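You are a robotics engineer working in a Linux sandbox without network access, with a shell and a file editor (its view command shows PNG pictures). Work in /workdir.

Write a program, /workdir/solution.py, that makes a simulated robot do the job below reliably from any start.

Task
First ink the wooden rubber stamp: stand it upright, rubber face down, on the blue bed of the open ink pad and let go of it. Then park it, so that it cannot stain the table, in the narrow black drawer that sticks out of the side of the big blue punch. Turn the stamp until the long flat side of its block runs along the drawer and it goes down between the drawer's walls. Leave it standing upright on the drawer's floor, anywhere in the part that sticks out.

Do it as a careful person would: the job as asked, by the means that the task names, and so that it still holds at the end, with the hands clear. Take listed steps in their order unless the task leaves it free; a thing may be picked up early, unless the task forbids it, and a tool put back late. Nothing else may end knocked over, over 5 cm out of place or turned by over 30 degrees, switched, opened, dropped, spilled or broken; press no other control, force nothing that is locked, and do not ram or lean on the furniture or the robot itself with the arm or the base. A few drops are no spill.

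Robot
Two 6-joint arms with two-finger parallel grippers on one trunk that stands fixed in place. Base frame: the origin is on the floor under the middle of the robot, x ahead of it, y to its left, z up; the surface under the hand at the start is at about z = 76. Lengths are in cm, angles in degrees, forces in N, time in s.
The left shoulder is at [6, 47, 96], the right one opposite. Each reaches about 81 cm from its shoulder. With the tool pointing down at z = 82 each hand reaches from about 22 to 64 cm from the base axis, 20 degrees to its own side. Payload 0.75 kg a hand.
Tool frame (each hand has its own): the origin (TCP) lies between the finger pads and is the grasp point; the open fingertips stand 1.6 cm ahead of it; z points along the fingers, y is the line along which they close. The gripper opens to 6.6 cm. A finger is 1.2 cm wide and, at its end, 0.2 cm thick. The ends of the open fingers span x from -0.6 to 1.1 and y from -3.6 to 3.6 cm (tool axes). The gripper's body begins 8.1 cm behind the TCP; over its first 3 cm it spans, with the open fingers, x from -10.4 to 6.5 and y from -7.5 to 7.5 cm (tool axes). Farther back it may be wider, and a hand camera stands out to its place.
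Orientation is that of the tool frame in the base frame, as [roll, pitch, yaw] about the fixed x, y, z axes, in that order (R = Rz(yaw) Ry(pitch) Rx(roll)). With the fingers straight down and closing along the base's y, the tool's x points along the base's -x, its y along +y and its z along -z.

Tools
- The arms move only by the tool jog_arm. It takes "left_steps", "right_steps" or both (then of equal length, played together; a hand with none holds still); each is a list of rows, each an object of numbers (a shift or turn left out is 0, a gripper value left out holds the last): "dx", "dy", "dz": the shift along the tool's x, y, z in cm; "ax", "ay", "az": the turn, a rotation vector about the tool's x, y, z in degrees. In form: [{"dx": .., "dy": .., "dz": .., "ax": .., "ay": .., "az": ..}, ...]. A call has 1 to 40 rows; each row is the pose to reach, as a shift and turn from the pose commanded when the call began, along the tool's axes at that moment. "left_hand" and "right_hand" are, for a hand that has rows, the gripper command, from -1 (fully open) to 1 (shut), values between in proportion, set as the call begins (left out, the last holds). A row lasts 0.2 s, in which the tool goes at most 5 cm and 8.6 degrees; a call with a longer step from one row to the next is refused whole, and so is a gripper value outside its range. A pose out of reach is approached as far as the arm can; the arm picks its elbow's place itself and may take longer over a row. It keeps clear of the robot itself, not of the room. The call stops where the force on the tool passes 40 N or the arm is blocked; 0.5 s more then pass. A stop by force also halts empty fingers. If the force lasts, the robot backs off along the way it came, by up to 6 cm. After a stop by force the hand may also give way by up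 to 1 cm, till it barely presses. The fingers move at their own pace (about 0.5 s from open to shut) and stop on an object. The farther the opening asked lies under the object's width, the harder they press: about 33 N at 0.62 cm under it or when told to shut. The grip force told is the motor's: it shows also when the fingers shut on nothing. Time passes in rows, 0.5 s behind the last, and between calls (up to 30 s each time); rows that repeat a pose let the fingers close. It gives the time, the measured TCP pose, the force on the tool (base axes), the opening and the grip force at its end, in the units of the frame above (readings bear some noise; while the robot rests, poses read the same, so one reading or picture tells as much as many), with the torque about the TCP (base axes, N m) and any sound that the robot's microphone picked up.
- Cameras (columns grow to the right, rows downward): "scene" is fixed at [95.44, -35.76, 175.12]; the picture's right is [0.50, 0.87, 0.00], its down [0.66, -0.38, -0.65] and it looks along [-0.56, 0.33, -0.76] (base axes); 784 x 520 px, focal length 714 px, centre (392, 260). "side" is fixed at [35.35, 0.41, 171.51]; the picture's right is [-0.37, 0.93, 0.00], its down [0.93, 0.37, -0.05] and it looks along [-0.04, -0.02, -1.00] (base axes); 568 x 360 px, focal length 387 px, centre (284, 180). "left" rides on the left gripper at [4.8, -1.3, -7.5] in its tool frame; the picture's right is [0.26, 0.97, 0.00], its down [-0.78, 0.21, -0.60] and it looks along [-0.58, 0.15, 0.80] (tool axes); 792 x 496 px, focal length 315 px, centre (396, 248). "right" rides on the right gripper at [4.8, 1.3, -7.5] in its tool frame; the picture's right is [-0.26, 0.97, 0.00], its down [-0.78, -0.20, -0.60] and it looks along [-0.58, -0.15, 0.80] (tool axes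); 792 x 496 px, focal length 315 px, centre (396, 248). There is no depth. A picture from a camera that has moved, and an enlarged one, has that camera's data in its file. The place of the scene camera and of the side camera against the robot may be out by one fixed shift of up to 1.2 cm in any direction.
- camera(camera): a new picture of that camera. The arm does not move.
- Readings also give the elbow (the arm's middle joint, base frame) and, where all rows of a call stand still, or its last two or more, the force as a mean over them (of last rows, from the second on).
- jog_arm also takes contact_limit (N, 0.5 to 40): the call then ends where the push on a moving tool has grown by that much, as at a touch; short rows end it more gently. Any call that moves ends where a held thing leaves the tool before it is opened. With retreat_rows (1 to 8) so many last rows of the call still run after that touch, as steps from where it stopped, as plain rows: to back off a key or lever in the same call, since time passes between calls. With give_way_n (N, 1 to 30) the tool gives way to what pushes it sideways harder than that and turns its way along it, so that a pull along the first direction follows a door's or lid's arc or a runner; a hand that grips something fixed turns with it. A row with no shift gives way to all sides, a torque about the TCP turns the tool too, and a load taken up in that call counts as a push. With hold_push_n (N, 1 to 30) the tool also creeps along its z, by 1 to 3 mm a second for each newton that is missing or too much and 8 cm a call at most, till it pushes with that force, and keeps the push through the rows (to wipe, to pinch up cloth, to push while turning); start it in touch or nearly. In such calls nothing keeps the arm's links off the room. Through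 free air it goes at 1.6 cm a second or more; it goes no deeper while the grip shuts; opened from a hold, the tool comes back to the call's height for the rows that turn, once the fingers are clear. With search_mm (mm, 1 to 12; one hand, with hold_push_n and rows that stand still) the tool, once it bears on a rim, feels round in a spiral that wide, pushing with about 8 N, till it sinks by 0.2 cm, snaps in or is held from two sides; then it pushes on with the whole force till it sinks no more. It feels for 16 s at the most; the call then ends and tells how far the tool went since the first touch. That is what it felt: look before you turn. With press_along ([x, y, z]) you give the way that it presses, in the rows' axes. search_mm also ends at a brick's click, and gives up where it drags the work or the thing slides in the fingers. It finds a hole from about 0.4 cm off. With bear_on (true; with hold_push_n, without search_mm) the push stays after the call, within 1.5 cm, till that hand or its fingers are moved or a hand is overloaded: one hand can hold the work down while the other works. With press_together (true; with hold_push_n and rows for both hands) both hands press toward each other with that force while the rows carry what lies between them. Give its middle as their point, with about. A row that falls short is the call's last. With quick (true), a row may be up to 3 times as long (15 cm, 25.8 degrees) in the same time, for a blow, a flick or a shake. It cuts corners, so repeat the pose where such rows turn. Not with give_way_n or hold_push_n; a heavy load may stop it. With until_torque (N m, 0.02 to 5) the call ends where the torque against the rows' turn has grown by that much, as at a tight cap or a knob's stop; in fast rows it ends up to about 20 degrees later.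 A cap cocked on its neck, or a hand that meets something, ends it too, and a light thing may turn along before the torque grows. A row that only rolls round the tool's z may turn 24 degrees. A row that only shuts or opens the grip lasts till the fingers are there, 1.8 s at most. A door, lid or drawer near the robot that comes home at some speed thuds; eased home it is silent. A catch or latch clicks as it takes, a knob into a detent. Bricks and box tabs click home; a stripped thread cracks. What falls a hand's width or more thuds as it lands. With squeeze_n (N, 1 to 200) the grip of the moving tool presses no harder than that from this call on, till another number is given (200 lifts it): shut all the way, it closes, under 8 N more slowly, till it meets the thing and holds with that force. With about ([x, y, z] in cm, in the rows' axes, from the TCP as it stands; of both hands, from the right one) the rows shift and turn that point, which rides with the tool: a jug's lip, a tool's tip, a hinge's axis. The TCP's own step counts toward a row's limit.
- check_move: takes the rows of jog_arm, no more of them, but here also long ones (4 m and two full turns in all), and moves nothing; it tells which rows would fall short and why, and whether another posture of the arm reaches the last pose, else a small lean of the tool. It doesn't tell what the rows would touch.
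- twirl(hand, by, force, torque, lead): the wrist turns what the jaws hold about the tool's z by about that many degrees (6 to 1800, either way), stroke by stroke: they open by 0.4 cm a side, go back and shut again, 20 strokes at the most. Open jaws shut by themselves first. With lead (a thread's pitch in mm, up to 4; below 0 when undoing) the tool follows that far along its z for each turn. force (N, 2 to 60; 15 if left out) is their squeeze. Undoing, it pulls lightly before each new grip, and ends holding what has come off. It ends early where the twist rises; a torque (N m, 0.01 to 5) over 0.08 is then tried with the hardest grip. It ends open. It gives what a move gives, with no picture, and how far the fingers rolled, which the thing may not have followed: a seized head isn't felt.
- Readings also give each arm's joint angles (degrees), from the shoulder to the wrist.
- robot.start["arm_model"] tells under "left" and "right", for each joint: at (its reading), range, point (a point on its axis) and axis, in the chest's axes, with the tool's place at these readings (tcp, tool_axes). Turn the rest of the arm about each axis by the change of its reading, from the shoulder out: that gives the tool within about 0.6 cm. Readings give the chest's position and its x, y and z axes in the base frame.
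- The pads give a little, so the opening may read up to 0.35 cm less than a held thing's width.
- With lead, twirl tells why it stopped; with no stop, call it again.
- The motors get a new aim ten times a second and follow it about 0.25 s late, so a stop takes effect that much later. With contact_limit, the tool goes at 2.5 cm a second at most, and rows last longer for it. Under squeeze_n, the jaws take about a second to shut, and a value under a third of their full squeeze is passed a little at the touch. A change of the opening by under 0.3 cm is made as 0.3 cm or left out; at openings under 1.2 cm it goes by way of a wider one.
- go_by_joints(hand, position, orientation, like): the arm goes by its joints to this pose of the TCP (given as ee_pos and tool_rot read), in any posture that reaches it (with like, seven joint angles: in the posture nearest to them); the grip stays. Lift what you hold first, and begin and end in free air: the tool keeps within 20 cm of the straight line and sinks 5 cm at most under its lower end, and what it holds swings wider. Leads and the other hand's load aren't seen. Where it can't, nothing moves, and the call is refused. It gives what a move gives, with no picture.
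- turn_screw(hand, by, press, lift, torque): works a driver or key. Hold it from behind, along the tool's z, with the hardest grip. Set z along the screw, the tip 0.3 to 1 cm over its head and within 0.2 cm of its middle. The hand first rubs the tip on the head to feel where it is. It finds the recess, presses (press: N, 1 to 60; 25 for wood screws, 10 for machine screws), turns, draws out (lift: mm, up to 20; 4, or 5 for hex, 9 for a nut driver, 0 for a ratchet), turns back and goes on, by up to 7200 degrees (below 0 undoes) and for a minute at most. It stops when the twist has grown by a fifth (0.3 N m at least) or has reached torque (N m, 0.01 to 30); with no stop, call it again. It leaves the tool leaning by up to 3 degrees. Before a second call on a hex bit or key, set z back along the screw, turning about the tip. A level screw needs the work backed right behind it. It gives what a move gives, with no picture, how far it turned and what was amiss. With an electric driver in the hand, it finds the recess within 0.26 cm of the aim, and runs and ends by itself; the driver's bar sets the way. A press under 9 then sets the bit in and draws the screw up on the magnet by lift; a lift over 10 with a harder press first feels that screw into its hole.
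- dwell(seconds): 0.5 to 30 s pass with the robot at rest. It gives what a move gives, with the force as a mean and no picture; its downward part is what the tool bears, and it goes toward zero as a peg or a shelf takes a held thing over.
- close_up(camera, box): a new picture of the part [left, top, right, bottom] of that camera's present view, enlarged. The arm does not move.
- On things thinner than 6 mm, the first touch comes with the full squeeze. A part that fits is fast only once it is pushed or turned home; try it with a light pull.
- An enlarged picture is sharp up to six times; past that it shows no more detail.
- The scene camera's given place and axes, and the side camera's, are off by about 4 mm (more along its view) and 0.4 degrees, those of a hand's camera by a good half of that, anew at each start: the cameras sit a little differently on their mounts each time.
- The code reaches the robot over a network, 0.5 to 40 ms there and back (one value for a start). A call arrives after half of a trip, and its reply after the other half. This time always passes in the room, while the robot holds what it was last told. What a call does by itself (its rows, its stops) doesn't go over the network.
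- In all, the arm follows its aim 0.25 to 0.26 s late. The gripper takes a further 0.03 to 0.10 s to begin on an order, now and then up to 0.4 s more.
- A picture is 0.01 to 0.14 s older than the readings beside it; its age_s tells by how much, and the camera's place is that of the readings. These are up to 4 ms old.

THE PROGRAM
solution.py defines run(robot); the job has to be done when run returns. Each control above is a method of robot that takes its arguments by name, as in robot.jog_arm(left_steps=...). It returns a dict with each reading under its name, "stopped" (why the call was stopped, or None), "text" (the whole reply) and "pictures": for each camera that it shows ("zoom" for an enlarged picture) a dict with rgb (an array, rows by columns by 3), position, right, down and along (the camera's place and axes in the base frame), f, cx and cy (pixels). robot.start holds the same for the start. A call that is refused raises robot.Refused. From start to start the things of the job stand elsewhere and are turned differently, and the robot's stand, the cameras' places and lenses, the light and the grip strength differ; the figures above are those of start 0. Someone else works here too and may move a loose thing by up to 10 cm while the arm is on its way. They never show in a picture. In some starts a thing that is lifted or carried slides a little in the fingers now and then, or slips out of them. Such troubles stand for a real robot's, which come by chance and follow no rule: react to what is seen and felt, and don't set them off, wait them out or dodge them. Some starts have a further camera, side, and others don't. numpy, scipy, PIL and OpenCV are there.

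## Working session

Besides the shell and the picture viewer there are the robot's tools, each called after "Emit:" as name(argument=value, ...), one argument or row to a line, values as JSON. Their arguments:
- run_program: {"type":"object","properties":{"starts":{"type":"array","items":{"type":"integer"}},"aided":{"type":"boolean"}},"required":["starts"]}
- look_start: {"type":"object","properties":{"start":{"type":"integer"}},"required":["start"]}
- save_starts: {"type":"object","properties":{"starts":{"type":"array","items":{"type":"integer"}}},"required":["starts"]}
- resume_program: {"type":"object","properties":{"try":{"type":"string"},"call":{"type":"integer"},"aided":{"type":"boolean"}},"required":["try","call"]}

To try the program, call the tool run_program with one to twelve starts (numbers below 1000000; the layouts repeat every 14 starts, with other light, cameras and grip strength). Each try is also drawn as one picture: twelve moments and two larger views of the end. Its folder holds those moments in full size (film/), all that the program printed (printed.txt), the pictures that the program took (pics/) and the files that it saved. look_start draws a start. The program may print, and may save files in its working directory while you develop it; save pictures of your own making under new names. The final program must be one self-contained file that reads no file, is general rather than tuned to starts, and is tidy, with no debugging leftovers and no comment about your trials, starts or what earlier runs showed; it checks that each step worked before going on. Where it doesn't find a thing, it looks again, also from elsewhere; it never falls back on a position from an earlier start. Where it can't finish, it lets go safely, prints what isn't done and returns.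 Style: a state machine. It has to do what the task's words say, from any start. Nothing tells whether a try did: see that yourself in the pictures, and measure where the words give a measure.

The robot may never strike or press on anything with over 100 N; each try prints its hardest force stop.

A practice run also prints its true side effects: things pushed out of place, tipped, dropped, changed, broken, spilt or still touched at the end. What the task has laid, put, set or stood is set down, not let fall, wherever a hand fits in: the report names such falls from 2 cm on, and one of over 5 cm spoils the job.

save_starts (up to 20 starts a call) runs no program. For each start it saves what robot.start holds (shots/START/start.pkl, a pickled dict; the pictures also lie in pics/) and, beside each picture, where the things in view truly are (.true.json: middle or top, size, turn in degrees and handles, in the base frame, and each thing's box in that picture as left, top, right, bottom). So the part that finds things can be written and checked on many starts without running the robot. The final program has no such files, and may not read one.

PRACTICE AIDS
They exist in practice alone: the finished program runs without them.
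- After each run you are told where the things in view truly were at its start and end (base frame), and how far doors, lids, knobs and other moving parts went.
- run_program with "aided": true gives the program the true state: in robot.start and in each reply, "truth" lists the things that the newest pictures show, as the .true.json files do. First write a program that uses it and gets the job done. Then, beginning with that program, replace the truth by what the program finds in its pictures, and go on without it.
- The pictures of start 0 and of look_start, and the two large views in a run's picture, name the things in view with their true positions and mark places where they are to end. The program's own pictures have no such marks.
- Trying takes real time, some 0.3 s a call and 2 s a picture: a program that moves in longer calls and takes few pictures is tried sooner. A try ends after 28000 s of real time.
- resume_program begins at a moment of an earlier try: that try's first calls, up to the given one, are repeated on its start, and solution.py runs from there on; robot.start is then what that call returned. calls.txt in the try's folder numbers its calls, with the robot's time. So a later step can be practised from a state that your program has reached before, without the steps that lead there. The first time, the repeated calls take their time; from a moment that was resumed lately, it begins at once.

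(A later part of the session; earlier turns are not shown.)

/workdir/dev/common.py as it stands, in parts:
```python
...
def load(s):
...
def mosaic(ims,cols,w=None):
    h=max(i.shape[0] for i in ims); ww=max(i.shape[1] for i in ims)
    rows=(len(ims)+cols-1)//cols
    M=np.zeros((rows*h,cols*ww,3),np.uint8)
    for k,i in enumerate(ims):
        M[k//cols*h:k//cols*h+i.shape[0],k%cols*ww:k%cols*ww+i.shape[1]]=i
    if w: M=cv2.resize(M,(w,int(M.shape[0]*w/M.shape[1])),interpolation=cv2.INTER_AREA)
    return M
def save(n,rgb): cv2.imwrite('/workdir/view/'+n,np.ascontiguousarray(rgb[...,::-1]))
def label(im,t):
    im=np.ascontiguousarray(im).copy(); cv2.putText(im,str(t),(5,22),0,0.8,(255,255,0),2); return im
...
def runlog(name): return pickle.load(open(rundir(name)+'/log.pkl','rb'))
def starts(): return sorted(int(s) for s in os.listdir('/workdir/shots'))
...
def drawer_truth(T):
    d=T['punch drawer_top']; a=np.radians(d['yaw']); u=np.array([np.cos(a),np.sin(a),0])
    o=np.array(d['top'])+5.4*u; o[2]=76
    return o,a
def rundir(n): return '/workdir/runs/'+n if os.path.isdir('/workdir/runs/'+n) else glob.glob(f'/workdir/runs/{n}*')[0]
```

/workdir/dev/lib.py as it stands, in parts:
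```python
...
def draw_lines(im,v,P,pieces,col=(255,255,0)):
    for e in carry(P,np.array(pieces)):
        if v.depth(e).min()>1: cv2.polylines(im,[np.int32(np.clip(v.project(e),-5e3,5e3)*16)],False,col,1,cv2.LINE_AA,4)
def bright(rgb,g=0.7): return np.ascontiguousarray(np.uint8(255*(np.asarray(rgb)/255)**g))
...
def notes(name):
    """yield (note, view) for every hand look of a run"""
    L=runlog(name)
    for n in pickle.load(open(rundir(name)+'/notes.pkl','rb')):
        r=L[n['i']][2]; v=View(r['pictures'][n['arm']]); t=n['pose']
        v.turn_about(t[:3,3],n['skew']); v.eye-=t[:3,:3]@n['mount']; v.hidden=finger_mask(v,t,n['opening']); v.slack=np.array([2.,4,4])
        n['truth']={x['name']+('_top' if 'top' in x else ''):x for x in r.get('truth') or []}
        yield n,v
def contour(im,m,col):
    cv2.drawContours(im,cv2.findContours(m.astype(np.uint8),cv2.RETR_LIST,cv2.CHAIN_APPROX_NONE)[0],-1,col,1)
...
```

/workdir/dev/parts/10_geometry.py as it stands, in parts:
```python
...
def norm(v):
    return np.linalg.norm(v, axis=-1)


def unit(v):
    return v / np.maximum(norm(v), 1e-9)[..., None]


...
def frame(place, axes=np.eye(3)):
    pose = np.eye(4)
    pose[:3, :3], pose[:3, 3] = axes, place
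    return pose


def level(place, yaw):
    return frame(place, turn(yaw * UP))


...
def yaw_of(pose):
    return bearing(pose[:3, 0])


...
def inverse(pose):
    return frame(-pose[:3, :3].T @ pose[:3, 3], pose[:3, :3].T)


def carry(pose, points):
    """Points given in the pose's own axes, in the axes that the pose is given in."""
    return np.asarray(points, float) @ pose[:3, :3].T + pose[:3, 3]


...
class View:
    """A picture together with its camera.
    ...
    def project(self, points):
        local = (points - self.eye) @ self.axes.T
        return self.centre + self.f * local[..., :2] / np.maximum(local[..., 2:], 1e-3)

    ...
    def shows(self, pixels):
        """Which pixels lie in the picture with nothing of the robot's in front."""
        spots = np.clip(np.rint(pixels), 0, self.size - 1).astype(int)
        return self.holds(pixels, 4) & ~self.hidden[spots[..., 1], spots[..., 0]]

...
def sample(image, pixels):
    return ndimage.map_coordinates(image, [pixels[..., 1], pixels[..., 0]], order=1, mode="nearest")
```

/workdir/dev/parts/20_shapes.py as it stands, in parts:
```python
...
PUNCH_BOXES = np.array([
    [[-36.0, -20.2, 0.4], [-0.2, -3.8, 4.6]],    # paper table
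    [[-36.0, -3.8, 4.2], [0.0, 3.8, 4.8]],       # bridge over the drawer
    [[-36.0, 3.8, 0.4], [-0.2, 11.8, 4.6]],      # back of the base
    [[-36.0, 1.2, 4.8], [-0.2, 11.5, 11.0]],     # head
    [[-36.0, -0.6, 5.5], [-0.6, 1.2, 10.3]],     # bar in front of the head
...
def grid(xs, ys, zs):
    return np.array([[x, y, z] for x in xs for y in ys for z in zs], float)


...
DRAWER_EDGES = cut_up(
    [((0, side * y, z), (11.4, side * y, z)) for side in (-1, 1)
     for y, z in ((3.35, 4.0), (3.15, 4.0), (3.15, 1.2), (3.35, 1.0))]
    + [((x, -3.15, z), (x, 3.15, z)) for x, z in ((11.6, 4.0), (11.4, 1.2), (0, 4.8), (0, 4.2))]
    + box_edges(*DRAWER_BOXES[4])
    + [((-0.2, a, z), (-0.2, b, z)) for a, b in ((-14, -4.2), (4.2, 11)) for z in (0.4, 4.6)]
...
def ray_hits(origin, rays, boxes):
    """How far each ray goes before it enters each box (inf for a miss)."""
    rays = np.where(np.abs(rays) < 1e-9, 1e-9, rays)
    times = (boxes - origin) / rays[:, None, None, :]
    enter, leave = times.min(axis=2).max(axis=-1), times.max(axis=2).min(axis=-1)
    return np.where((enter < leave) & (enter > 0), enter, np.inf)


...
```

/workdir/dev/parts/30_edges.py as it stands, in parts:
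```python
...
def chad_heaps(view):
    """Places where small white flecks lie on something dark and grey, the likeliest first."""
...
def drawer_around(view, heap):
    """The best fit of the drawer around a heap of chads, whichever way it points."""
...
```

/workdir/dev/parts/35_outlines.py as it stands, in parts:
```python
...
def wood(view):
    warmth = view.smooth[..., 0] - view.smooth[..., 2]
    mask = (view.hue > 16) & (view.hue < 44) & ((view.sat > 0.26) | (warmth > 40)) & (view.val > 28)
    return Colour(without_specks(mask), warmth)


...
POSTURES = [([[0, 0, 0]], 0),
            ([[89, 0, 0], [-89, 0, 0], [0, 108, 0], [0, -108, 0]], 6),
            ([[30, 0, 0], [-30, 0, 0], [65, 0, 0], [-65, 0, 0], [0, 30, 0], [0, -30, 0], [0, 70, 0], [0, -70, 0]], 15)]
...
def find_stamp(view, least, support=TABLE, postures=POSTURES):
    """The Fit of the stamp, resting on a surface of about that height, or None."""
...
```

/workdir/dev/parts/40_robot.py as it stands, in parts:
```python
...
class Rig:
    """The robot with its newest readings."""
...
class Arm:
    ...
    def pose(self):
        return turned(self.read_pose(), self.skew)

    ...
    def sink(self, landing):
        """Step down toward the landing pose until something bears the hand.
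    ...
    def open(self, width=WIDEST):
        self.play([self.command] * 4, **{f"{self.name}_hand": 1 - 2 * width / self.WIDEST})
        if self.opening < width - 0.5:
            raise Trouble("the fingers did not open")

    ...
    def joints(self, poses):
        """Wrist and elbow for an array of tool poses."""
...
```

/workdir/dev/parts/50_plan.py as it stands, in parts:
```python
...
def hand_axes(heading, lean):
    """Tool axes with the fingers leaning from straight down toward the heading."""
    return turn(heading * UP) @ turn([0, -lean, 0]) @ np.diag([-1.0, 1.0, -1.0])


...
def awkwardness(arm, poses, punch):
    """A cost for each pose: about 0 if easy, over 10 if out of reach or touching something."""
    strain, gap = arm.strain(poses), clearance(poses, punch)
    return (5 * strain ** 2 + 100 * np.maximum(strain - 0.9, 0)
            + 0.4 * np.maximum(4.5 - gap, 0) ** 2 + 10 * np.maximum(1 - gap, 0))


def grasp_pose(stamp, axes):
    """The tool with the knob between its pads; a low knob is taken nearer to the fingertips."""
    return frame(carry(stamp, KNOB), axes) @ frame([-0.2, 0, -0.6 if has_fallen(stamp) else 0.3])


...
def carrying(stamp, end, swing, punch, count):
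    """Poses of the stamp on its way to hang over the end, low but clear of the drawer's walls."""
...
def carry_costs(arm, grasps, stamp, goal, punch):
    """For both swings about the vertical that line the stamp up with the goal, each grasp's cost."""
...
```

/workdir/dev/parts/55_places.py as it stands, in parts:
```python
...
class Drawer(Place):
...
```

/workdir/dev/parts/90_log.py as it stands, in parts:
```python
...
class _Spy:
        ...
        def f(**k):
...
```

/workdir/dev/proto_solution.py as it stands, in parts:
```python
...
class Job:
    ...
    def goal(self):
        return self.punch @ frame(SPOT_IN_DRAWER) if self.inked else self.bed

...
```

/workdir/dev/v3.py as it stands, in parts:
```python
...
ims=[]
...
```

View /workdir/runs/022_start2002/film.png

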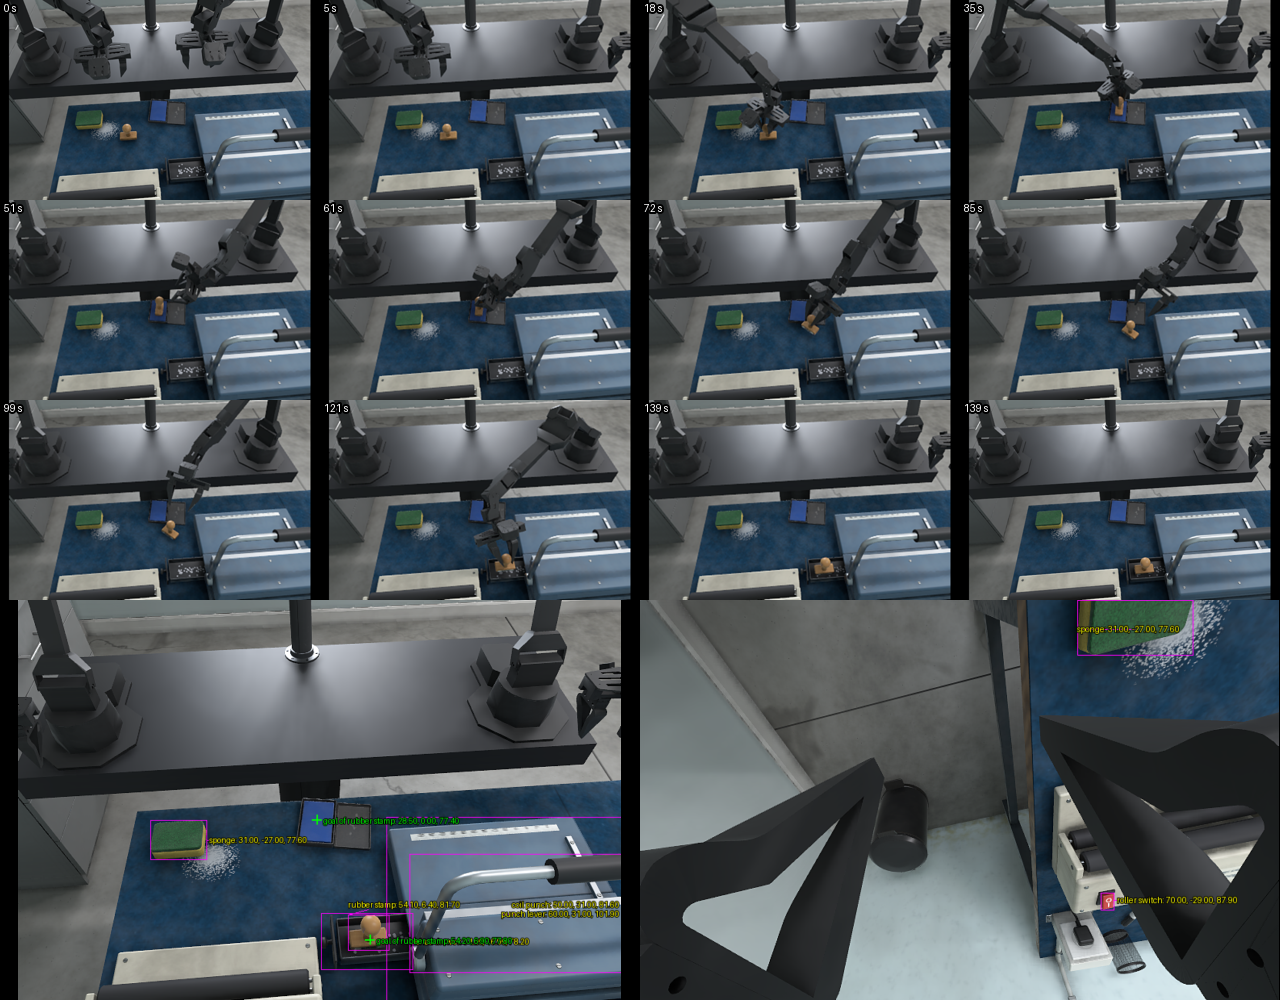

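```bash
cd /workdir/dev && python3 - <<'EOF'
from lib import *
L=runlog('022_start2002')
print(L[0][2]['arm_model']['left']['range'])
for i in list(range(35,57))+list(range(66,73)):
    n,k,r=L[i]
    if n=='jog_arm' and 'left_steps' in k: print(i,len(k['left_steps']),r['left_ee_pos'],r['left_tool_rot'],r['left_joint angles'],r['left_force'])
EOF
sed -n 1,16p ../runs/022_start2006/log.txt | cut -c1-220; grep -n -A22 '#29 ' ../runs/022_start2006/log.txt | cut -c1-200
```

```text
[[-175.0, 175.0], [-104.0, 70.0], [0.0, 0.0], [2.0, 178.0], [-175.0, 175.0], [-105.0, 126.0], [-175.0, 175.0]]
35 25 [30.28, 5.9, 90.1] [179.8, 39.9, 70.2] [45.5, 20.0, 0.0, 103.9, 50.1, 48.6, -96.2] [-10.4, 10.7, 1.4]
36 4 [30.31, 5.77, 90.14] [179.8, 40.0, 70.2] [45.5, 20.1, 0.0, 103.7, 50.2, 48.7, -96.2] [-8.9, 9.2, 1.1]
38 6 [29.27, 2.74, 85.97] [178.2, 42.6, 68.2] [48.7, 27.2, 0.0, 102.9, 59.4, 43.2, -105.4] [-7.0, 8.6, 3.7]
40 4 [28.25, 0.27, 83.09] [178.5, 43.5, 69.1] [51.7, 32.4, 0.0, 100.8, 64.7, 39.7, -108.3] [-7.7, 11.4, 5.3]
42 2 [28.25, -0.23, 83.31] [178.2, 41.7, 68.8] [52.6, 32.5, 0.0, 99.1, 60.5, 39.3, -103.7] [-1.0, 3.9, -7.3]
44 8 [28.32, -0.33, 83.38] [177.7, 41.5, 68.6] [52.8, 32.4, 0.0, 98.9, 60.1, 38.9, -103.3] [0.0, 1.5, -0.5]
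47 3 [28.26, -0.18, 85.6] [178.1, 41.1, 69.0] [52.8, 29.5, 0.0, 98.6, 56.3, 40.5, -98.4] [-1.7, 2.9, -9.0]
48 25 [38.41, 3.25, 86.53] [179.3, 46.8, 125.1] [53.3, 24.8, 0.0, 108.3, 77.7, 0.5, -78.9] [2.1, 1.1, 1.3]
50 2 [38.3, 3.31, 86.07] [179.3, 46.3, 125.1] [53.4, 25.3, 0.0, 108.4, 77.7, 0.4, -78.8] [-0.4, 2.4, 2.6]
51 1 [38.24, 3.36, 85.55] [179.3, 45.8, 125.1] [53.4, 25.8, 0.0, 108.4, 77.7, 0.4, -78.8] [-5.2, 7.7, 6.9]
52 1 [38.25, 3.35, 85.55] [179.3, 45.8, 125.1] [53.4, 25.9, 0.0, 108.3, 77.7, 0.4, -78.8] [-4.9, 7.1, 5.1]
53 1 [38.23, 3.35, 85.25] [179.6, 45.5, 125.7] [53.5, 26.3, 0.0, 108.2, 78.0, 0.1, -78.6] [-6.0, 9.8, 7.6]
54 1 [38.27, 3.31, 85.23] [179.3, 45.6, 125.4] [53.5, 26.4, 0.0, 108.1, 78.0, 0.0, -78.8] [-6.3, 8.6, 6.8]
55 1 [38.29, 3.25, 84.86] [179.2, 45.3, 125.3] [53.5, 26.9, 0.0, 107.9, 77.9, 0.0, -78.7] [-6.5, 8.6, 7.7]
56 1 [38.35, 3.23, 84.63] [178.8, 45.1, 125.1] [53.6, 27.3, 0.0, 107.7, 74.9, -0.3, -75.8] [-6.4, 9.0, 8.4]
66 4 [38.5, 3.11, 82.35] [178.2, 48.3, 123.4] [53.2, 30.9, 0.0, 109.3, -4.6, -8.5, 2.3] [2.0, -0.4, -1.0]
67 10 [34.94, 8.0, 87.76] [178.8, 48.0, 124.0] [53.1, 15.2, 0.0, 122.7, -8.9, -5.8, 6.9] [7.3, -11.5, -7.8]
68 20 [35.49, 9.17, 88.84] [178.6, 45.8, 125.7] [52.0, 12.7, 0.0, 122.3, -15.9, -0.8, 14.3] [2.0, 2.6, -9.0]
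69 10 [35.51, 9.2, 91.16] [178.5, 48.3, 125.8] [52.0, 9.5, 0.0, 122.8, -17.8, -0.6, 16.2] [8.7, -11.9, -7.0]
70 20 [35.53, 9.31, 92.28] [177.8, 49.3, 125.2] [51.9, 7.9, 0.0, 122.9, -17.7, -0.1, 15.8] [9.7, -12.1, -3.8]
71 17 [29.21, 19.57, 101.12] [-179.0, 18.6, 130.4] [49.2, -10.7, 0.0, 113.2, 1.3, 58.9, -1.2] [8.6, -11.5, 3.2]
SURVEY
   #1 camera scene true [39.0, -7.0, 79.9] -90.0 0 pad [27.4, 7.0, 77.4] -164.0
   find_stamp None
   #2 close_up scene true [39.0, -7.0, 79.9] -90.0 0 pad [27.4, 7.0, 77.4] -164.0
   find_stamp [40.89 -2.83 79.49] y-12 t75.6 share 0.88 cover 0.89 shown 1.00 doubt [0.03 0.04 0.   1.06 0.64 0.69]
   find_bed [26.73  7.01 77.4 ] y16 t0.0 share 1.00 cover 0.99 shown 1.00 doubt [0.06 0.04 0.   0.   0.   0.71]
   drawer_around [53.39 18.24 76.  ] y-90 t0.0 0.59 58
CHOOSE
   plan left 29.4 heading 70 lean 30
   plan left 130.3 heading 70 lean 30
   plan left 15.5 heading 70 lean 35
   plan left 59.4 heading 70 lean 30
   plan left 57.3 heading 70 lean 35
   plan right 3.9 heading 70 lean 35
   plan right 2.9 heading 70 lean 30
   plan right 3.6 heading 40 lean 25
55:   #29 camera right true [26.8, 6.9, 84.1] -163.0 3 pad [27.4, 7.0, 77.4] -164.0
56-   follow [26.92  6.91 80.24] y16 t1.1 share 0.91 cover 0.99 shown 0.96 doubt [0.05 0.03 0.04 0.32 0.57 0.43]
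57-   held [ 0.32 -0.04 -0.3 ] axis [-0.4  -0.03 -0.92] open 2.75
58-   follow [27.68  7.12 77.55] y15 t1.1 share 1.00 cover 1.00 shown 0.14 doubt [0.25 0.06 0.16 1.79 1.63 0.36]
59-   #32 camera right true [27.8, 7.2, 84.1] -165.0 4 pad [27.4, 7.0, 77.4] -164.0
60-   follow [27.83  7.16 80.23] y15 t1.3 share 0.92 cover 0.99 shown 1.00 doubt [0.07 0.08 0.05 0.77 0.65 0.44]
61-   held [ 0.21  0.01 -0.25] axis [-0.42 -0.02 -0.91] open 2.75
62-   follow [27.84  7.   77.6 ] y15 t0.1 share 1.00 cover 1.00 shown 0.12 doubt [0.21 0.05 0.22 1.8  1.63 0.4 ]
63-LOWER
64-   #33 sink [28.15, 7.38, 85.9] [5.8, 18.6, -1.5]
65-   #34 sink [28.12, 7.27, 85.38] [6.4, 18.9, -3.8]
66-   #35 sink [28.13, 7.17, 84.86] [6.8, 20.0, -4.1]
67-   #36 sink [28.19, 7.19, 84.77] [2.0, 2.1, 2.3]
68-   #37 sink [28.19, 7.24, 84.77] [1.5, 2.7, 4.8]
69-   #38 sink [28.12, 7.26, 84.61] [1.3, 2.4, 4.5]
70-   #39 camera right true [27.8, 7.1, 82.4] -165.0 2 pad [27.4, 7.0, 77.4] -164.0
71-   follow [27.99  7.1  78.48] y15 t0.3 share 0.96 cover 0.98 shown 1.00 doubt [0.07 0.08 0.05 0.73 0.63 0.43]
72-   held [ 0.18 -0.   -0.16] axis [-0.42 -0.02 -0.91] open 2.75
73-RELEASE
74-CHECK
75-   #42 camera right true [26.8, 6.3, 81.3] -166.0 0 pad [27.4, 7.0, 77.4] -165.0
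76-   follow [27.36  6.35 77.52] y14 t1.4 share 1.00 cover 1.00 shown 0.93 doubt [0.09 0.07 0.12 0.48 0.71 0.65]
77-   find_stamp None
```

```bash
cd /workdir/dev && cat > t_sink.py <<'EOF'
import re,glob,sys,os
for a in sys.argv[1:]:
  for d in sorted(glob.glob(f'/workdir/runs/{a}*')):
    t=open(d+'/log.txt').read()
    for m in re.finditer(r'([^\n]*)\nLOWER\n((?:   #\d+ sink.*\n)+)(.*)\n(.*)\n',t):
        rows=[eval('['+l.split('sink')[1].replace('] [','],[')+']') for l in m[2].strip().split('\n')]
        z=[r[0][2] for r in rows]; f=[r[1][2] for r in rows]
        try:
            gz=float(re.search(r'\[\s*\S+\s+\S+\s+(\S+?)\s*\]',m[1])[1]); sz=float(re.search(r'\[\s*\S+\s+\S+\s+(\S+?)\s*\]',m[4])[1])
        except Exception: continue
        tr=re.search(r'true \[.*?, .*?, (.*?)\]',m[3])
        print(os.path.basename(d).replace('_start',':'),'D' if 'drawer' in m[1] else 'b','h%+.1f'%(sz-gz),tr and tr[1],' '.join('%d'%round((a-b)*10) for a,b in zip(z,z[1:])),'|',' '.join('%.0f'%x for x in f[-5:]))
EOF
python3 t_sink.py 012 013 022 020 021
```

```text
012:14 b h-0.3 81.4 5 1 2 3 3 4 3 0 0 | 6 6 8 9 10
012:14 D h+0.1 81.8 4 4 2 6 1 4 4 3 4 3 2 0 0 | 5 4 8 8 9
012:15 b h+0.2 81.3 2 0 1 4 4 7 2 3 1 0 | 1 4 4 6 8
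012:15 D h-0.1 81.7 4 4 0 2 3 5 2 5 2 4 3 3 0 0 | 6 5 8 8 10
012:16 b h+0.2 81.4 4 2 1 3 4 3 0 0 | 5 2 5 8 9
012:16 D h-0.2 81.7 -1 3 5 0 4 6 3 3 3 4 1 0 | 4 6 5 6 7
012:17 b h-0.1 81.3 2 3 2 3 3 3 4 2 0 0 | 6 5 6 6 10
012:17 D h-0.2 81.7 6 1 2 5 3 5 3 3 4 3 4 2 0 0 | 5 4 5 8 9
012:18 b h+0.1 81.3 4 5 0 5 2 4 2 1 0 0 | 5 6 7 10 13
012:18 D h-0.0 81.7 1 4 5 3 3 4 4 2 4 3 4 3 0 0 | 6 4 6 8 9
012:19 b h-0.2 81.3 6 4 4 2 1 2 5 1 0 0 | 4 5 6 8 11
012:19 D h-0.1 81.7 4 3 1 3 5 0 8 0 5 5 1 0 0 | 4 4 5 5 8
012:8 b h+0.5 81.3 1 2 4 5 4 3 1 0 0 | 5 4 8 10 14
012:8 D h-0.1 81.7 2 3 7 2 1 2 4 4 5 3 3 2 0 0 | 6 6 5 9 10
012:9 b h-0.3 81.3 1 3 2 4 4 3 3 4 0 0 | 5 6 5 8 15
012:9 D h-0.1 81.7 2 0 4 5 3 4 5 5 2 4 3 2 0 0 | 5 6 6 9 10
013:1000 b h-0.2 None 4 4 3 4 3 2 4 3 1 2 0 | 6 6 11 17 21
013:1000 D h-0.3 None 5 3 4 4 4 2 3 3 4 3 2 1 1 | 6 6 8 13 17
013:1001 b h+0.1 None 2 1 1 2 3 4 3 2 0 0 | 4 5 7 11 12
013:1001 D h+0.1 None 2 3 0 4 7 4 2 2 3 4 2 0 0 | 5 5 7 8 11
013:1002 b h-0.0 None 3 3 3 4 3 4 2 0 1 | 5 4 6 10 12
013:1002 D h-0.1 None 2 5 5 0 2 4 5 2 3 4 4 1 0 0 | 6 6 7 9 11
013:1003 b h-0.3 None 3 1 3 3 4 3 3 3 0 0 | 6 6 7 8 9
013:1003 D h-0.1 None 4 2 2 3 4 3 4 5 3 3 4 1 0 0 | 5 6 6 8 10
013:1004 b h-0.1 None 10 5 5 0 2 2 4 0 0 | 4 6 5 8 7
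013:1004 D h-0.1 None 2 1 3 2 4 3 4 4 3 5 1 0 0 | 5 5 6 8 9
013:1005 b h-0.3 None 2 1 4 4 4 3 3 0 1 | 5 5 7 8 10
013:1005 D h-0.1 None 3 7 2 4 2 3 3 3 3 5 2 0 0 | 4 5 6 9 10
013:1006 b h-0.0 None 3 2 3 4 3 5 2 1 0 0 | 4 5 8 10 12
013:1006 D h+0.1 None 7 1 1 3 1 3 4 4 5 0 0 | 4 4 4 6 7
013:1007 b h-0.2 None 2 1 4 3 3 4 4 4 1 0 | 5 4 4 6 9
013:1007 D h-0.2 None 3 6 0 1 2 3 3 4 3 4 2 0 0 | 5 4 7 8 12
013:1008 b h-0.0 None 3 3 3 4 4 2 4 0 0 | 4 5 6 10 12
013:1008 D h-0.0 None 2 2 2 7 4 5 2 3 3 1 0 0 | 4 4 4 7 8
013:1009 b h+0.2 None 3 2 3 4 3 4 3 1 0 0 | 4 6 7 9 12
013:1009 D h-0.1 None 2 4 4 3 4 3 4 3 4 4 3 3 0 0 | 4 5 6 8 9
013:1010 b h-0.2 None 2 2 0 3 3 4 3 0 1 0 | 5 6 7 11 13
013:1010 D h-0.2 None 1 5 0 0 2 3 3 6 1 3 3 3 2 1 0 | 5 5 5 6 9
013:1011 b h-0.2 None 3 4 2 3 3 3 4 1 0 0 | 5 5 7 9 11
013:1011 D h-0.1 None 3 2 3 4 3 3 5 5 2 3 5 2 0 0 | 5 4 4 6 8
022:2002 b h+0.0 81.3 2 4 3 2 4 4 3 0 0 | 6 6 5 8 10
022:2002 D h-0.3 81.7 4 6 2 2 3 3 7 4 3 3 0 0 | 3 3 4 6 8
022:2003 b h+0.2 81.3 3 4 0 2 5 3 3 0 0 | 2 5 6 8 10
022:2003 D h-0.1 81.8 3 3 4 3 2 2 2 3 6 3 3 3 0 0 | 4 4 5 6 10
022:2004 b h-0.0 81.3 4 2 3 1 4 3 3 0 0 | 6 4 6 10 11
022:2004 D h-0.1 81.8 3 3 2 3 5 3 2 4 6 3 1 4 0 0 | 4 4 5 6 8
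022:2005 b h-0.1 81.3 3 2 5 2 3 3 2 0 0 | 5 4 6 6 9
022:2005 D h-0.1 81.7 5 2 3 5 3 2 4 7 2 4 2 1 0 | 3 4 6 7 8
022:2006 b h+0.9 82.4 5 5 1 0 2 | -4 -4 2 5 4
022:2006 D h-0.1 81.7 7 1 2 3 3 3 5 5 1 2 4 2 0 0 | 5 5 6 9 11
022:2007 b h-0.1 81.3 5 3 4 0 4 4 2 3 1 0 0 | 4 5 8 10 13
022:2007 D h-0.1 81.7 0 1 5 2 4 3 4 4 2 5 2 2 0 0 | 5 5 6 8 10
022:2008 b h-0.4 81.4 5 3 2 4 5 2 3 3 0 1 | 6 5 9 13 18
022:2008 D h-0.2 81.8 2 3 1 3 4 3 3 5 4 3 1 0 1 | 5 5 9 12 16
020:32 b h-0.2 81.3 8 2 0 2 4 3 4 0 0 | 6 6 5 7 10
020:32 b h-0.7 81.5 3 3 4 2 4 3 3 4 1 1 0 | 6 5 11 12 14
020:32 D h-0.0 81.8 5 4 4 2 2 3 3 6 3 4 3 1 0 | 5 5 5 6 9
020:36 b h-0.1 81.3 2 3 6 3 3 2 2 5 3 0 0 | 5 5 8 9 12
020:37 b h-0.0 81.3 3 3 4 0 4 4 3 1 0 1 | 4 4 8 9 14
020:37 D h-0.2 81.7 3 3 3 1 4 5 2 2 3 5 3 3 2 0 0 | 5 5 7 8 10
020:40 b h-0.1 81.3 3 1 5 1 2 2 4 2 0 0 | 5 5 6 8 11
020:40 D h-0.1 81.8 5 0 3 2 4 0 4 2 3 2 0 0 | 4 4 5 8 9
020:41 b h-0.2 81.3 5 1 2 2 2 4 3 4 3 0 0 | 6 5 6 8 9
020:41 D h+0.7 81.9 4 1 1 5 2 6 5 3 0 0 | 0 3 4 5 8
020:42 b h-0.0 81.4 4 4 -1 3 5 4 0 0 | 6 2 6 6 10
020:42 D h-0.0 81.8 14 4 3 3 0 2 0 5 2 4 0 0 | 2 4 4 7 7
021:44 b h-0.3 81.3 3 3 2 2 3 3 5 3 3 0 0 | 5 5 6 8 10
021:44 D h+0.2 81.8 0 6 1 3 4 1 4 2 6 2 0 0 | 4 3 6 5 8
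021:45 b h-0.2 81.3 -1 4 3 5 2 4 4 1 0 0 | 5 5 6 9 10
021:45 D h-0.0 81.7 6 5 5 0 3 4 1 3 4 4 4 0 0 | 4 4 4 6 8
```

```bash
cd /workdir/dev && python3 - <<'EOF'
from lib import *
L=runlog('022_start2006')
a=View(L[1][2]['pictures']['scene']); z=View(L[2][2]['pictures']['zoom'],'scene',a)
im=np.uint8(z.rgb).copy(); contour(im,wood(z).mask,(0,255,0))
save('b.png',mosaic([np.uint8(a.rgb),im],2,1300))
f=find_stamp(z,0.1,postures=POSTURES[:1]); print(f.pose[:3,3],f.share,f.cover)
f=find_stamp(a,0.1,postures=POSTURES[:1]); print(f.pose[:3,3],f.share,f.cover)
EOF
```

```text
[38.42 -6.62 76.  ] 0.6153846153846154 0.6428571428571429
[38.46 -6.46 76.  ] 0.7387387387387387 0.6428571428571429
```

View /workdir/view/b.png

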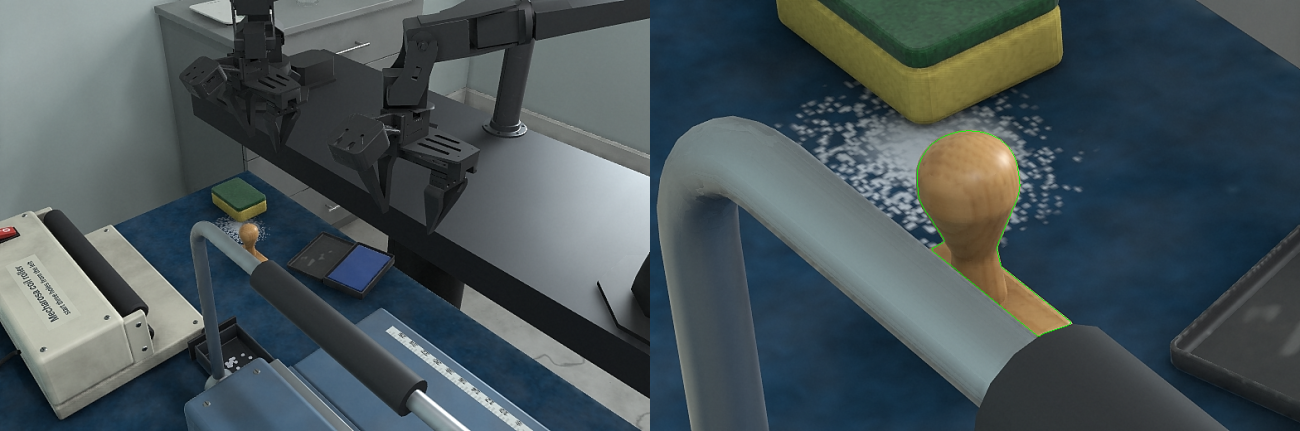

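```bash
cd /workdir/dev && grep -h drawer_around ../runs/021_*/log.txt | awk '{print $(NF-1)"/"$NF, $2,$3,$4,$5,$6}' | sort -r | head -14; python3 - <<'EOF'
from lib import *
class R: pass
L=runlog('022_start2002'); r=R(); r.start=L[0][2]; rig=Rig(r); arm=rig.arms[0]
N={n['i']:n for n in pickle.load(open(rundir('022_start2002')+'/notes.pkl','rb'))}
def bend(P):
    P=np.concatenate([frame(np.zeros(3), arm.skew.T) @ P[..., :3], P[..., 3:]], axis=-1)
    w,e=arm.joints(P); return np.degrees(np.arccos((unit(w-e)*P[...,:3,2]).sum(-1)))
n=N[37]; goal=n['punch']@frame(Drawer.spot); st=n['stamp']
g=grasp_pose(st,hand_axes(-110,40))
print(carry_costs(arm,g,st,goal,n['punch']))
for sw in carry_costs(arm,g,st,goal,n['punch']):
    P=carrying(st,goal[:3,3],sw,n['punch'],9)@inverse(st)@g; print(sw,bend(P),awkwardness(arm,P,n['punch']))
n=N[46]; arm.skew=n['skew']; held=N[49]['held']; st=n['pose']@held
print(carry_costs(arm,n['pose'],st,goal,n['punch']))
for end in (goal[:3,3],goal[:3,3]-[8,0,0]):
    P=carrying(st,end,99,n['punch'],9)@inverse(held); print(bend(P),awkwardness(arm,P,n['punch']))
EOF
cat t_plan.py
```

```text
0.71/98 [54.37 11.5 75.32] y-91 t1.6
0.69/103 [54.84 6.83 76.26] y-89 t2.1
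0.64/74 [ 68.48 -36.05 75.88] y37
0.60/67 [71.43 45.5 75.27] y-90 t0.5
0.57/74 [64.39 26.18 73.16] y87 t5.0
0.57/67 [71.16 38.05 75.44] y-93 t1.1
0.44/80 [65.09 30.65 73.53] y-90 t3.3
{np.float64(-78.37001023164031): np.float64(452.54298096692014), np.float64(101.62998976835969): np.float64(4.715924330469733)}
-78.37001023164031 [ 42.89  55.04  67.54  81.01  98.11 114.11 120.16 125.33 129.52] [  0.01   0.     0.06   2.55  52.44 139.93 210.68 273.59 373.22]
101.62998976835969 [42.89 35.25 27.61 20.45 15.54 17.37 22.82 31.48 42.23] [0.01 0.02 0.52 2.   3.58 2.94 1.4  0.29 2.43]
{np.float64(-81.00620397740465): np.float64(493.659562106029), np.float64(98.99379602259535): np.float64(30.736807859919143)}
[40.9  33.28 25.36 17.13  8.87  6.06 12.95 22.77 33.81] [ 0.04  0.12  0.88  3.02 30.07 43.74 10.47  1.52  1.54]
[40.9  32.21 23.29 14.13  4.79  4.93 14.87 25.26 36.  ] [ 0.04  0.15  1.3   4.86 49.99 49.27  3.83  0.9   0.25]
from lib import *
import time
from multiprocessing import Pool
class R: pass
def setup(s):
    d,T=load(s); r=R(); r.start=d; r.Refused=KeyError; job=Job(r)
    S=level(np.array(T['rubber stamp']['centre'])-3.9*UP,T['rubber stamp']['yaw']); B=level(T['ink pad_top']['top'],T['ink pad_top']['yaw'])
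    o,a=drawer_truth(T); D=level(o,np.degrees(a)); G=D@frame(SPOT_IN_DRAWER)
    job.bed.found_at(B,77.4); job.drawer.found_at(G,77.8)
    return job,S,B,D,G
def one(s):
    job,S,B,D,G=setup(s); txt=f'{s:2d}'; t0=time.time()
    for A,Z in ((S,B),(B,G)):
        txt+=' ||'
        for arm in job.rig.arms:
            c,t=easiest_grasp(arm,A,Z,D); cs=carry_costs(arm,t,A,Z,D); sw=min(cs,key=cs.get)
            txt+=f' | {arm.name[0]} {c:5.1f} l{180-tilt_of(t):3.0f} s{sw:4.0f}'
    rng=np.random.default_rng(s); res=[]
    for i in range(30):
        job.inked=i%2==1; A,Z=((S,B),(B,G))[i%2]
        p=A[:3,3]+rng.uniform()*(Z[:3,3]-A[:3,3])+rng.normal(size=3)*2
        P=level(p,rng.uniform(0,360))@frame(np.zeros(3),turn([[89,0,0],[0,108,0]][int(rng.uniform()<0.25)]))@frame(-WAIST); P=raised(P,76-lowest_of(P))
        pts=carry(P,np.vstack([FACE,KNOB]))
        if gap_to_boxes(carry(inverse(D),pts),ALL_BOXES).min()<1.6 or pts[:,0].min()<19: continue
        job.stamp=P; job.spare=Place(A)
        try: job.choose(); res.append(job.goal.name[0])
        except Trouble: res.append('X')
    return txt+' '+''.join(res)+' %.0f'%(time.time()-t0)
if __name__=='__main__':
    with Pool(2) as P: print('\n'.join(P.map(one,range(14))))
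```

```bash
cd /workdir/dev && cat > t_hd.py <<'EOF'
from lib import *
from multiprocessing import Pool
def dark_stats(v,P):
    pts=grid(np.linspace(1,11,11),np.linspace(-2.8,2.8,6),[3.8]); eye=carry(inverse(P),v.eye)
    vis=ray_hits(eye,unit(pts-eye),PUNCH_BOXES).min(axis=1)>norm(pts-eye)
    px=v.project(carry(P,pts[vis])); px=px[v.shows(px)]
    if not len(px): return 0,0
    return np.percentile(sample(v.blueness,px),[50,75]),np.percentile(sample(v.val,px),[50,75])
def one(name):
    out=[];ims=[]
    for n,v in notes(name):
        if n['state']==['survey']:
            for h in chad_heaps(v):
                P,r,c=drawer_around(v,h)
                if r>0.5 and c>45:
                    out.append(f"{name} #{n['i']} {P[:3,3]} y{yaw_of(P):.0f} {r:.2f}/{c} {dark_stats(v,P)}")
                    im=bright(v.rgb); draw_lines(im,v,P,DRAWER_EDGES); ims.append(label(im,f'{r:.2f}/{c}'))
        if n['i']>30: break
    return out,ims
if __name__=='__main__':
    R=Pool(2).map(one,['021_start44','021_start45','021_start48','021_start52'],1)
    print('\n'.join(sum([r[0] for r in R],[]))); save('b.png',mosaic(sum([r[1] for r in R],[])[:12],3,1400))
EOF
export OMP_NUM_THREADS=1 OPENBLAS_NUM_THREADS=1; time timeout 520 python3 t_hd.py
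```

```text
021_start44 #3 [54.84  6.83 76.26] y-89 0.69/103 (array([0.14, 0.17]), array([63.03, 83.69]))
021_start44 #6 [53.87 10.17 76.52] y-85 0.74/134 (array([0.18, 0.2 ]), array([48.48, 61.12]))
021_start44 #6 [59.75 50.82 74.91] y-79 0.59/89 (array([0.18, 0.21]), array([125.84, 134.87]))
021_start45 #3 [64.39 26.18 73.16] y87 0.57/74 (array([0.18, 0.22]), array([144.82, 159.1 ]))
021_start45 #3 [54.37 11.5  75.32] y-91 0.71/98 (array([0.15, 0.18]), array([54.19, 88.43]))
021_start45 #6 [54.56 14.64 77.24] y-88 0.72/130 (array([0.18, 0.21]), array([53.7 , 65.28]))
021_start45 #6 [65.29 60.48 74.71] y-90 0.57/70 (array([0.18, 0.2 ]), array([140.44, 153.56]))
021_start48 #2 [ 68.48 -36.05  75.88] y37 0.64/74 (array([0.16, 0.19]), array([118.26, 134.3 ]))
021_start48 #2 [ 66.66 -42.94  74.05] y36 0.54/104 (array([0.19, 0.27]), array([102.97, 137.23]))
021_start48 #2 [ 76.41 -73.06  77.6 ] y146 0.60/47 (array([0.73, 0.75]), array([76.81, 90.97]))
021_start48 #7 [ 53.05 -34.43  75.31] y-135 0.70/88 (array([0.2 , 0.22]), array([44.84, 59.71]))
021_start48 #15 [ 51.22 -33.69  75.83] y-134 0.78/133 (array([0.1, 0.2]), array([53.23, 58.34]))
021_start48 #15 [ 51.11 -33.65  75.84] y-134 0.72/129 (array([0.11, 0.19]), array([54.38, 58.7 ]))
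021_start48 #23 [ 50.43 -33.28  75.58] y-135 0.72/85 (array([0.12, 0.23]), array([63.52, 87.74]))
021_start48 #30 [ 50.28 -33.16  75.32] y-134 0.74/68 (array([0.06, 0.07]), array([92.2 , 96.83]))
021_start48 #33 [ 68.28 -38.57  74.8 ] y29 0.60/67 (array([0.17, 0.2 ]), array([122.79, 141.7 ]))
021_start48 #33 [ 83.29 -38.01  74.2 ] y132 0.63/62 (array([0.16, 0.21]), array([123.17, 146.97]))
021_start52 #3 [71.16 38.05 75.44] y-93 0.57/67 (array([0.19, 0.26]), array([164.34, 182.68]))
021_start52 #3 [71.43 45.5  75.27] y-90 0.60/67 (array([0.25, 0.45]), array([162.16, 184.33]))
021_start52 #3 [60.58 11.71 76.39] y-90 0.75/91 (array([0.16, 0.23]), array([ 71.34, 108.35]))
real	0m56.132s
user	1m8.047s
sys	0m1.328s
```

View /workdir/view/b.png

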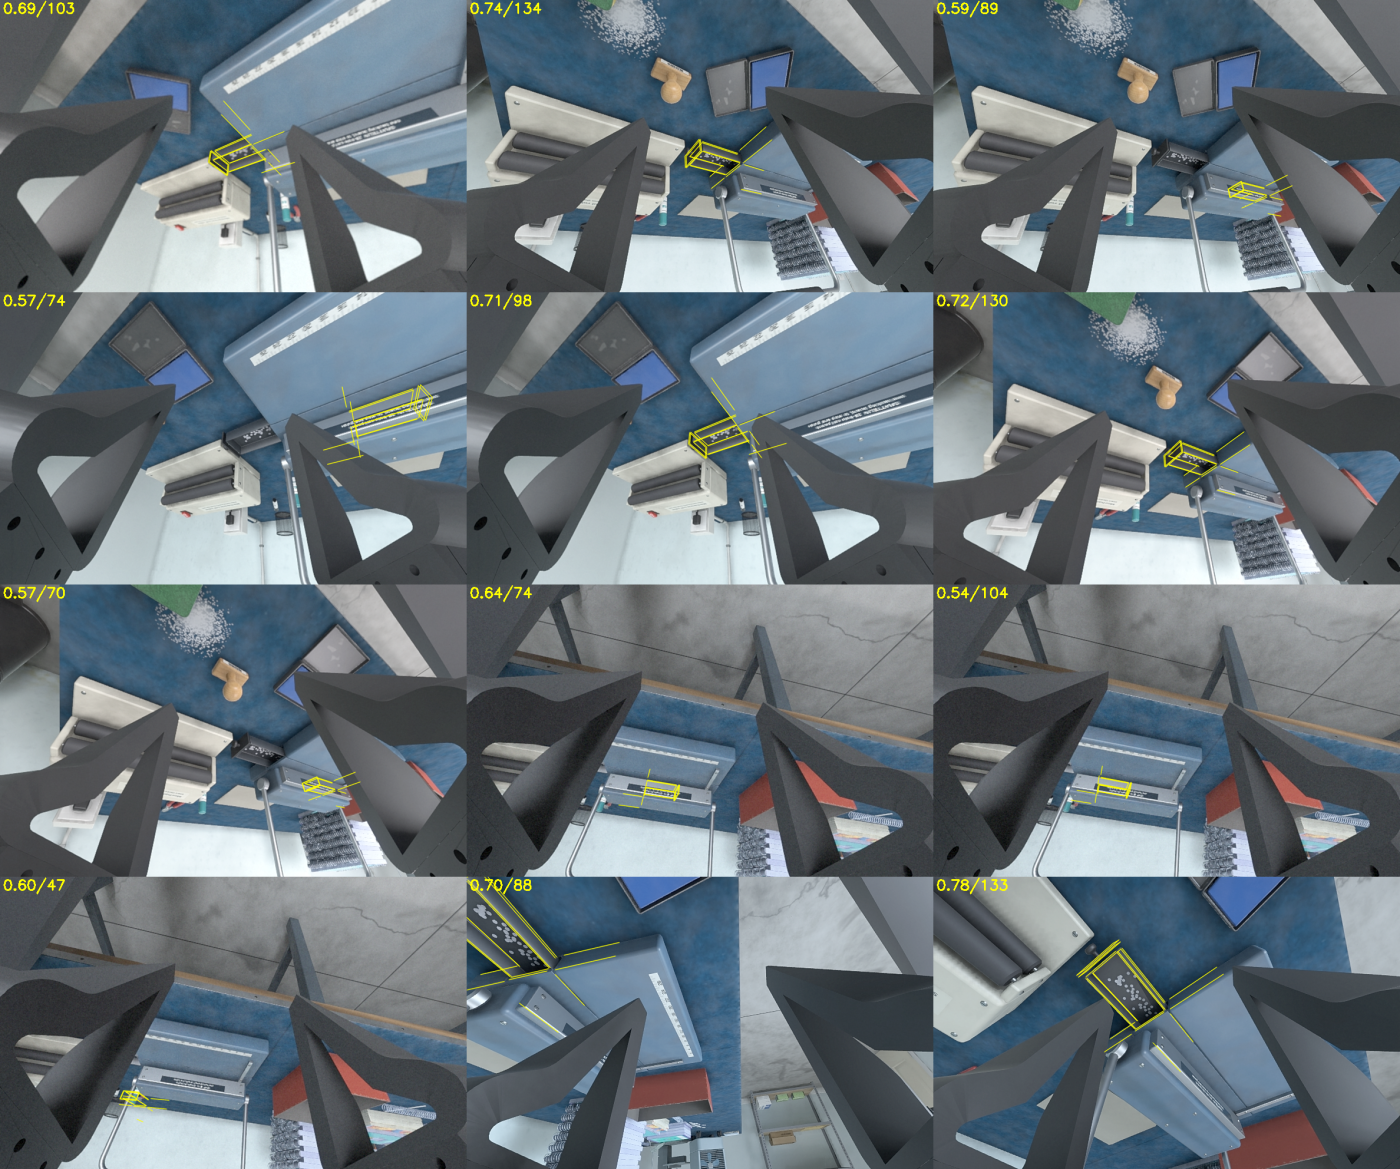

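```bash
cd /workdir/dev && python3 - <<'EOF'
from lib import *
V=[]
for s in starts():
    d,T=load(s); o,a=drawer_truth(T); P=level(o,np.degrees(a)); v=View(d['pictures']['scene'])
    px=v.project(carry(P,grid(range(1,12),range(-2,3),[3.0]))); V.append(np.median(sample(v.val,px)))
print(np.percentile(V,[0,50,90,95,100]))
EOF
cat t_drawer.py t_moved.py
```

```text
[ 35.88  56.93  74.42  80.29 105.54]
import os; os.environ['OMP_NUM_THREADS']=os.environ['OPENBLAS_NUM_THREADS']='1'
from lib import *
import time
from multiprocessing import Pool
def one(s):
    d,T=load(s); o,a=drawer_truth(T); D=level(o,np.degrees(a)); out=[]
    v=View(d['pictures']['scene'])
    for h in chad_heaps(v)[:2]:
        t=time.time(); P,r,n=drawer_around(v,h); E=inverse(D)@P
        out.append((s,norm(carry(inverse(D),h)[:2]-[6,0])<5,*(carry(E,TRAY)-TRAY)[:2],yaw_of(E),r,n,time.time()-t))
    return out
R=np.array(sum(Pool(2).map(one,starts()),[]))
good=(norm(R[:,2:4])<2.6)&(abs(R[:,4])<4)
print('good',good.sum()); print(np.percentile(R[good][:,2:],[0,5,50,95,100],axis=0))
print('missed'); print(R[(R[:,1]>0)&~good])
F=R[R[:,1]==0]; print('false'); print(F[np.argsort(-F[:,5])[:6]])
from t_plan import *
ROLLER=np.array([[[13,1.5,0],[49,18,11]]])
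def free(pts,D,m): 
    q=carry(inverse(D),pts)*[1,1,0]+[0,0,2]
    return min(gap_to_boxes(q,ALL_BOXES).min(),gap_to_boxes(q,ROLLER).min())>m and pts[:,0].min()>18.5
def one(s):
    job,S,B,D,G=setup(s); rng=np.random.default_rng(s); bad=[]; n=0; cs=[]
    def best(A,Z): return min(easiest_grasp(arm,A,Z,D)[0] for arm in job.rig.arms)
    for r in (6,10):
      for a in range(0,360,45):
        d=turn(a*UP)@[r,0,0]
        S2=shifted(S,d); B2=shifted(B,d)
        if free(carry(S2,FACE),D,.5):
            c=best(S2,B); cs.append(c)
            if c>18: bad.append(f'S{r}@{a}:{c:.0f}')
        if free(carry(B2,grid((-5.5,0,5.5),(-3.5,3.5,10.5),[0])),D,.5):
            c=best(S,B2),best(B2,G); cs.append(max(c))
            if max(c)>18: bad.append(f'B{r}@{a}:{c[0]:.0f}/{c[1]:.0f}')
    return f'{s} n={len(cs)} X={sum(c>40 for c in cs)} '+' '.join(bad)
if __name__=='__main__':
    with Pool(2) as P: print('\n'.join(P.map(one,range(14))))
```

```bash
cd /workdir/dev && cat v8.py; python3 v8.py 022_start2002:43 022_start2002:46 022_start2002:49 022_start2002:82; grep -A2 -E '#(37|39|41|43|49) ' ../runs/022_start2002/log.txt | cut -c1-200; for d in ../runs/022_*; do grep -A2 '^GRASP' $d/log.txt | grep follow | sed 's/.*\] y/y/' | cut -c1-32; done | paste - -
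```

```text
from lib import *
import sys
ims=[]
for a in sys.argv[1:]:
    run,i=a.split(':')
    for n,v in notes(run):
        if n['i']==int(i):
            im=bright(v.rgb)
            contour(im,v.hidden,(255,0,0)); contour(im,wood(v).mask,(255,0,255))
            f=follow(v,wood(v),STAMP_SHAPES,n['stamp'],[2,2,2,4,4,15],-9)
            contour(im,pixels_near(v,STAMP_SHAPE,n['stamp'],0),(0,255,255))
            if f: contour(im,pixels_near(v,STAMP_SHAPE,f.pose,0),(255,255,0)); print(a,f.share,f.cover,f.shown,step_between(n['stamp'],f.pose))
            ims.append(label(im[:400,150:650],a))
save('b.png',mosaic(ims,3))
022_start2002:43 0.6883116883116883 1.0 1.0 [0.01 0.09 0.05 0.1  0.08 0.15]
022_start2002:46 0.7465753424657534 1.0 1.0 [ 0.19  0.04  0.1   3.11 -0.76  0.01]
022_start2002:82 0.6690140845070423 0.9875 0.9523809523809523 [-0.09 -0.08  0.06 -0.17  0.06  0.31]
   #37 camera left true [28.6, 0.4, 81.3] -9.0 0 pad [28.5, 0.0, 77.4] -9.0
   follow [28.63  0.01 77.21] y-10 t3.1 share 0.84 cover 1.00 shown 1.00 doubt [0.04 0.13 0.08 1.06 0.47 1.23]
   find_stamp None
--
   #39 camera left true [28.6, 0.4, 81.3] -9.0 0 pad [28.5, 0.0, 77.4] -9.0
   follow [28.4   0.43 77.14] y-10 t0.7 share 0.84 cover 1.00 shown 1.00 doubt [0.04 0.12 0.06 1.15 0.45 1.07]
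   find_stamp None
--
   #41 camera left true [28.6, 0.4, 81.3] -9.0 0 pad [28.5, 0.0, 77.4] -9.0
   follow [28.38  0.36 77.31] y-9 t1.9 share 0.74 cover 1.00 shown 1.00 doubt [0.03 0.1  0.04 1.22 0.45 1.12]
   find_stamp None
--
   #43 camera left true [28.6, 0.4, 81.3] -9.0 0 pad [28.5, 0.0, 77.4] -9.0
   follow [28.33  0.27 77.36] y-9 t0.1 share 0.69 cover 1.00 shown 1.00 doubt [0.03 0.09 0.04 1.05 0.42 0.95]
   find_stamp None
--
   #49 camera left true [38.4, 3.6, 84.3] 46.0 5 pad [28.5, 0.0, 77.4] -9.0
   follow [38.14  3.4  80.55] y46 t3.1 share 0.79 cover 1.00 shown 1.00 doubt [0.08 0.07 0.04 0.93 0.96 1.04]
   held [-0.18 -0.01 -0.12] axis [-0.74  0.04 -0.67] open 2.64
y-91 t2.1 share 0.96 cover 1.00 	y-10 t6.1 share 0.79 cover 1.00 
y45 t0.2 share 0.67 cover 0.99 s	y-94 t0.7 share 0.98 cover 0.95 
y56 t0.1 share 0.83 cover 1.00 s	y-85 t2.1 share 0.99 cover 0.99 
y-132 t0.5 share 0.87 cover 1.00	y-89 t3.8 share 0.96 cover 1.00 
y-92 t0.1 share 0.87 cover 1.00 	y90 t1.6 share 0.95 cover 0.99 s
y14 t0.1 share 0.91 cover 1.00 s	y94 t0.3 share 0.86 cover 0.99 s
y-69 t0.1 share 0.91 cover 1.00 	y47 t0.6 share 0.97 cover 1.00 s
y-30 t2.3 share 0.90 cover 1.00 	
```

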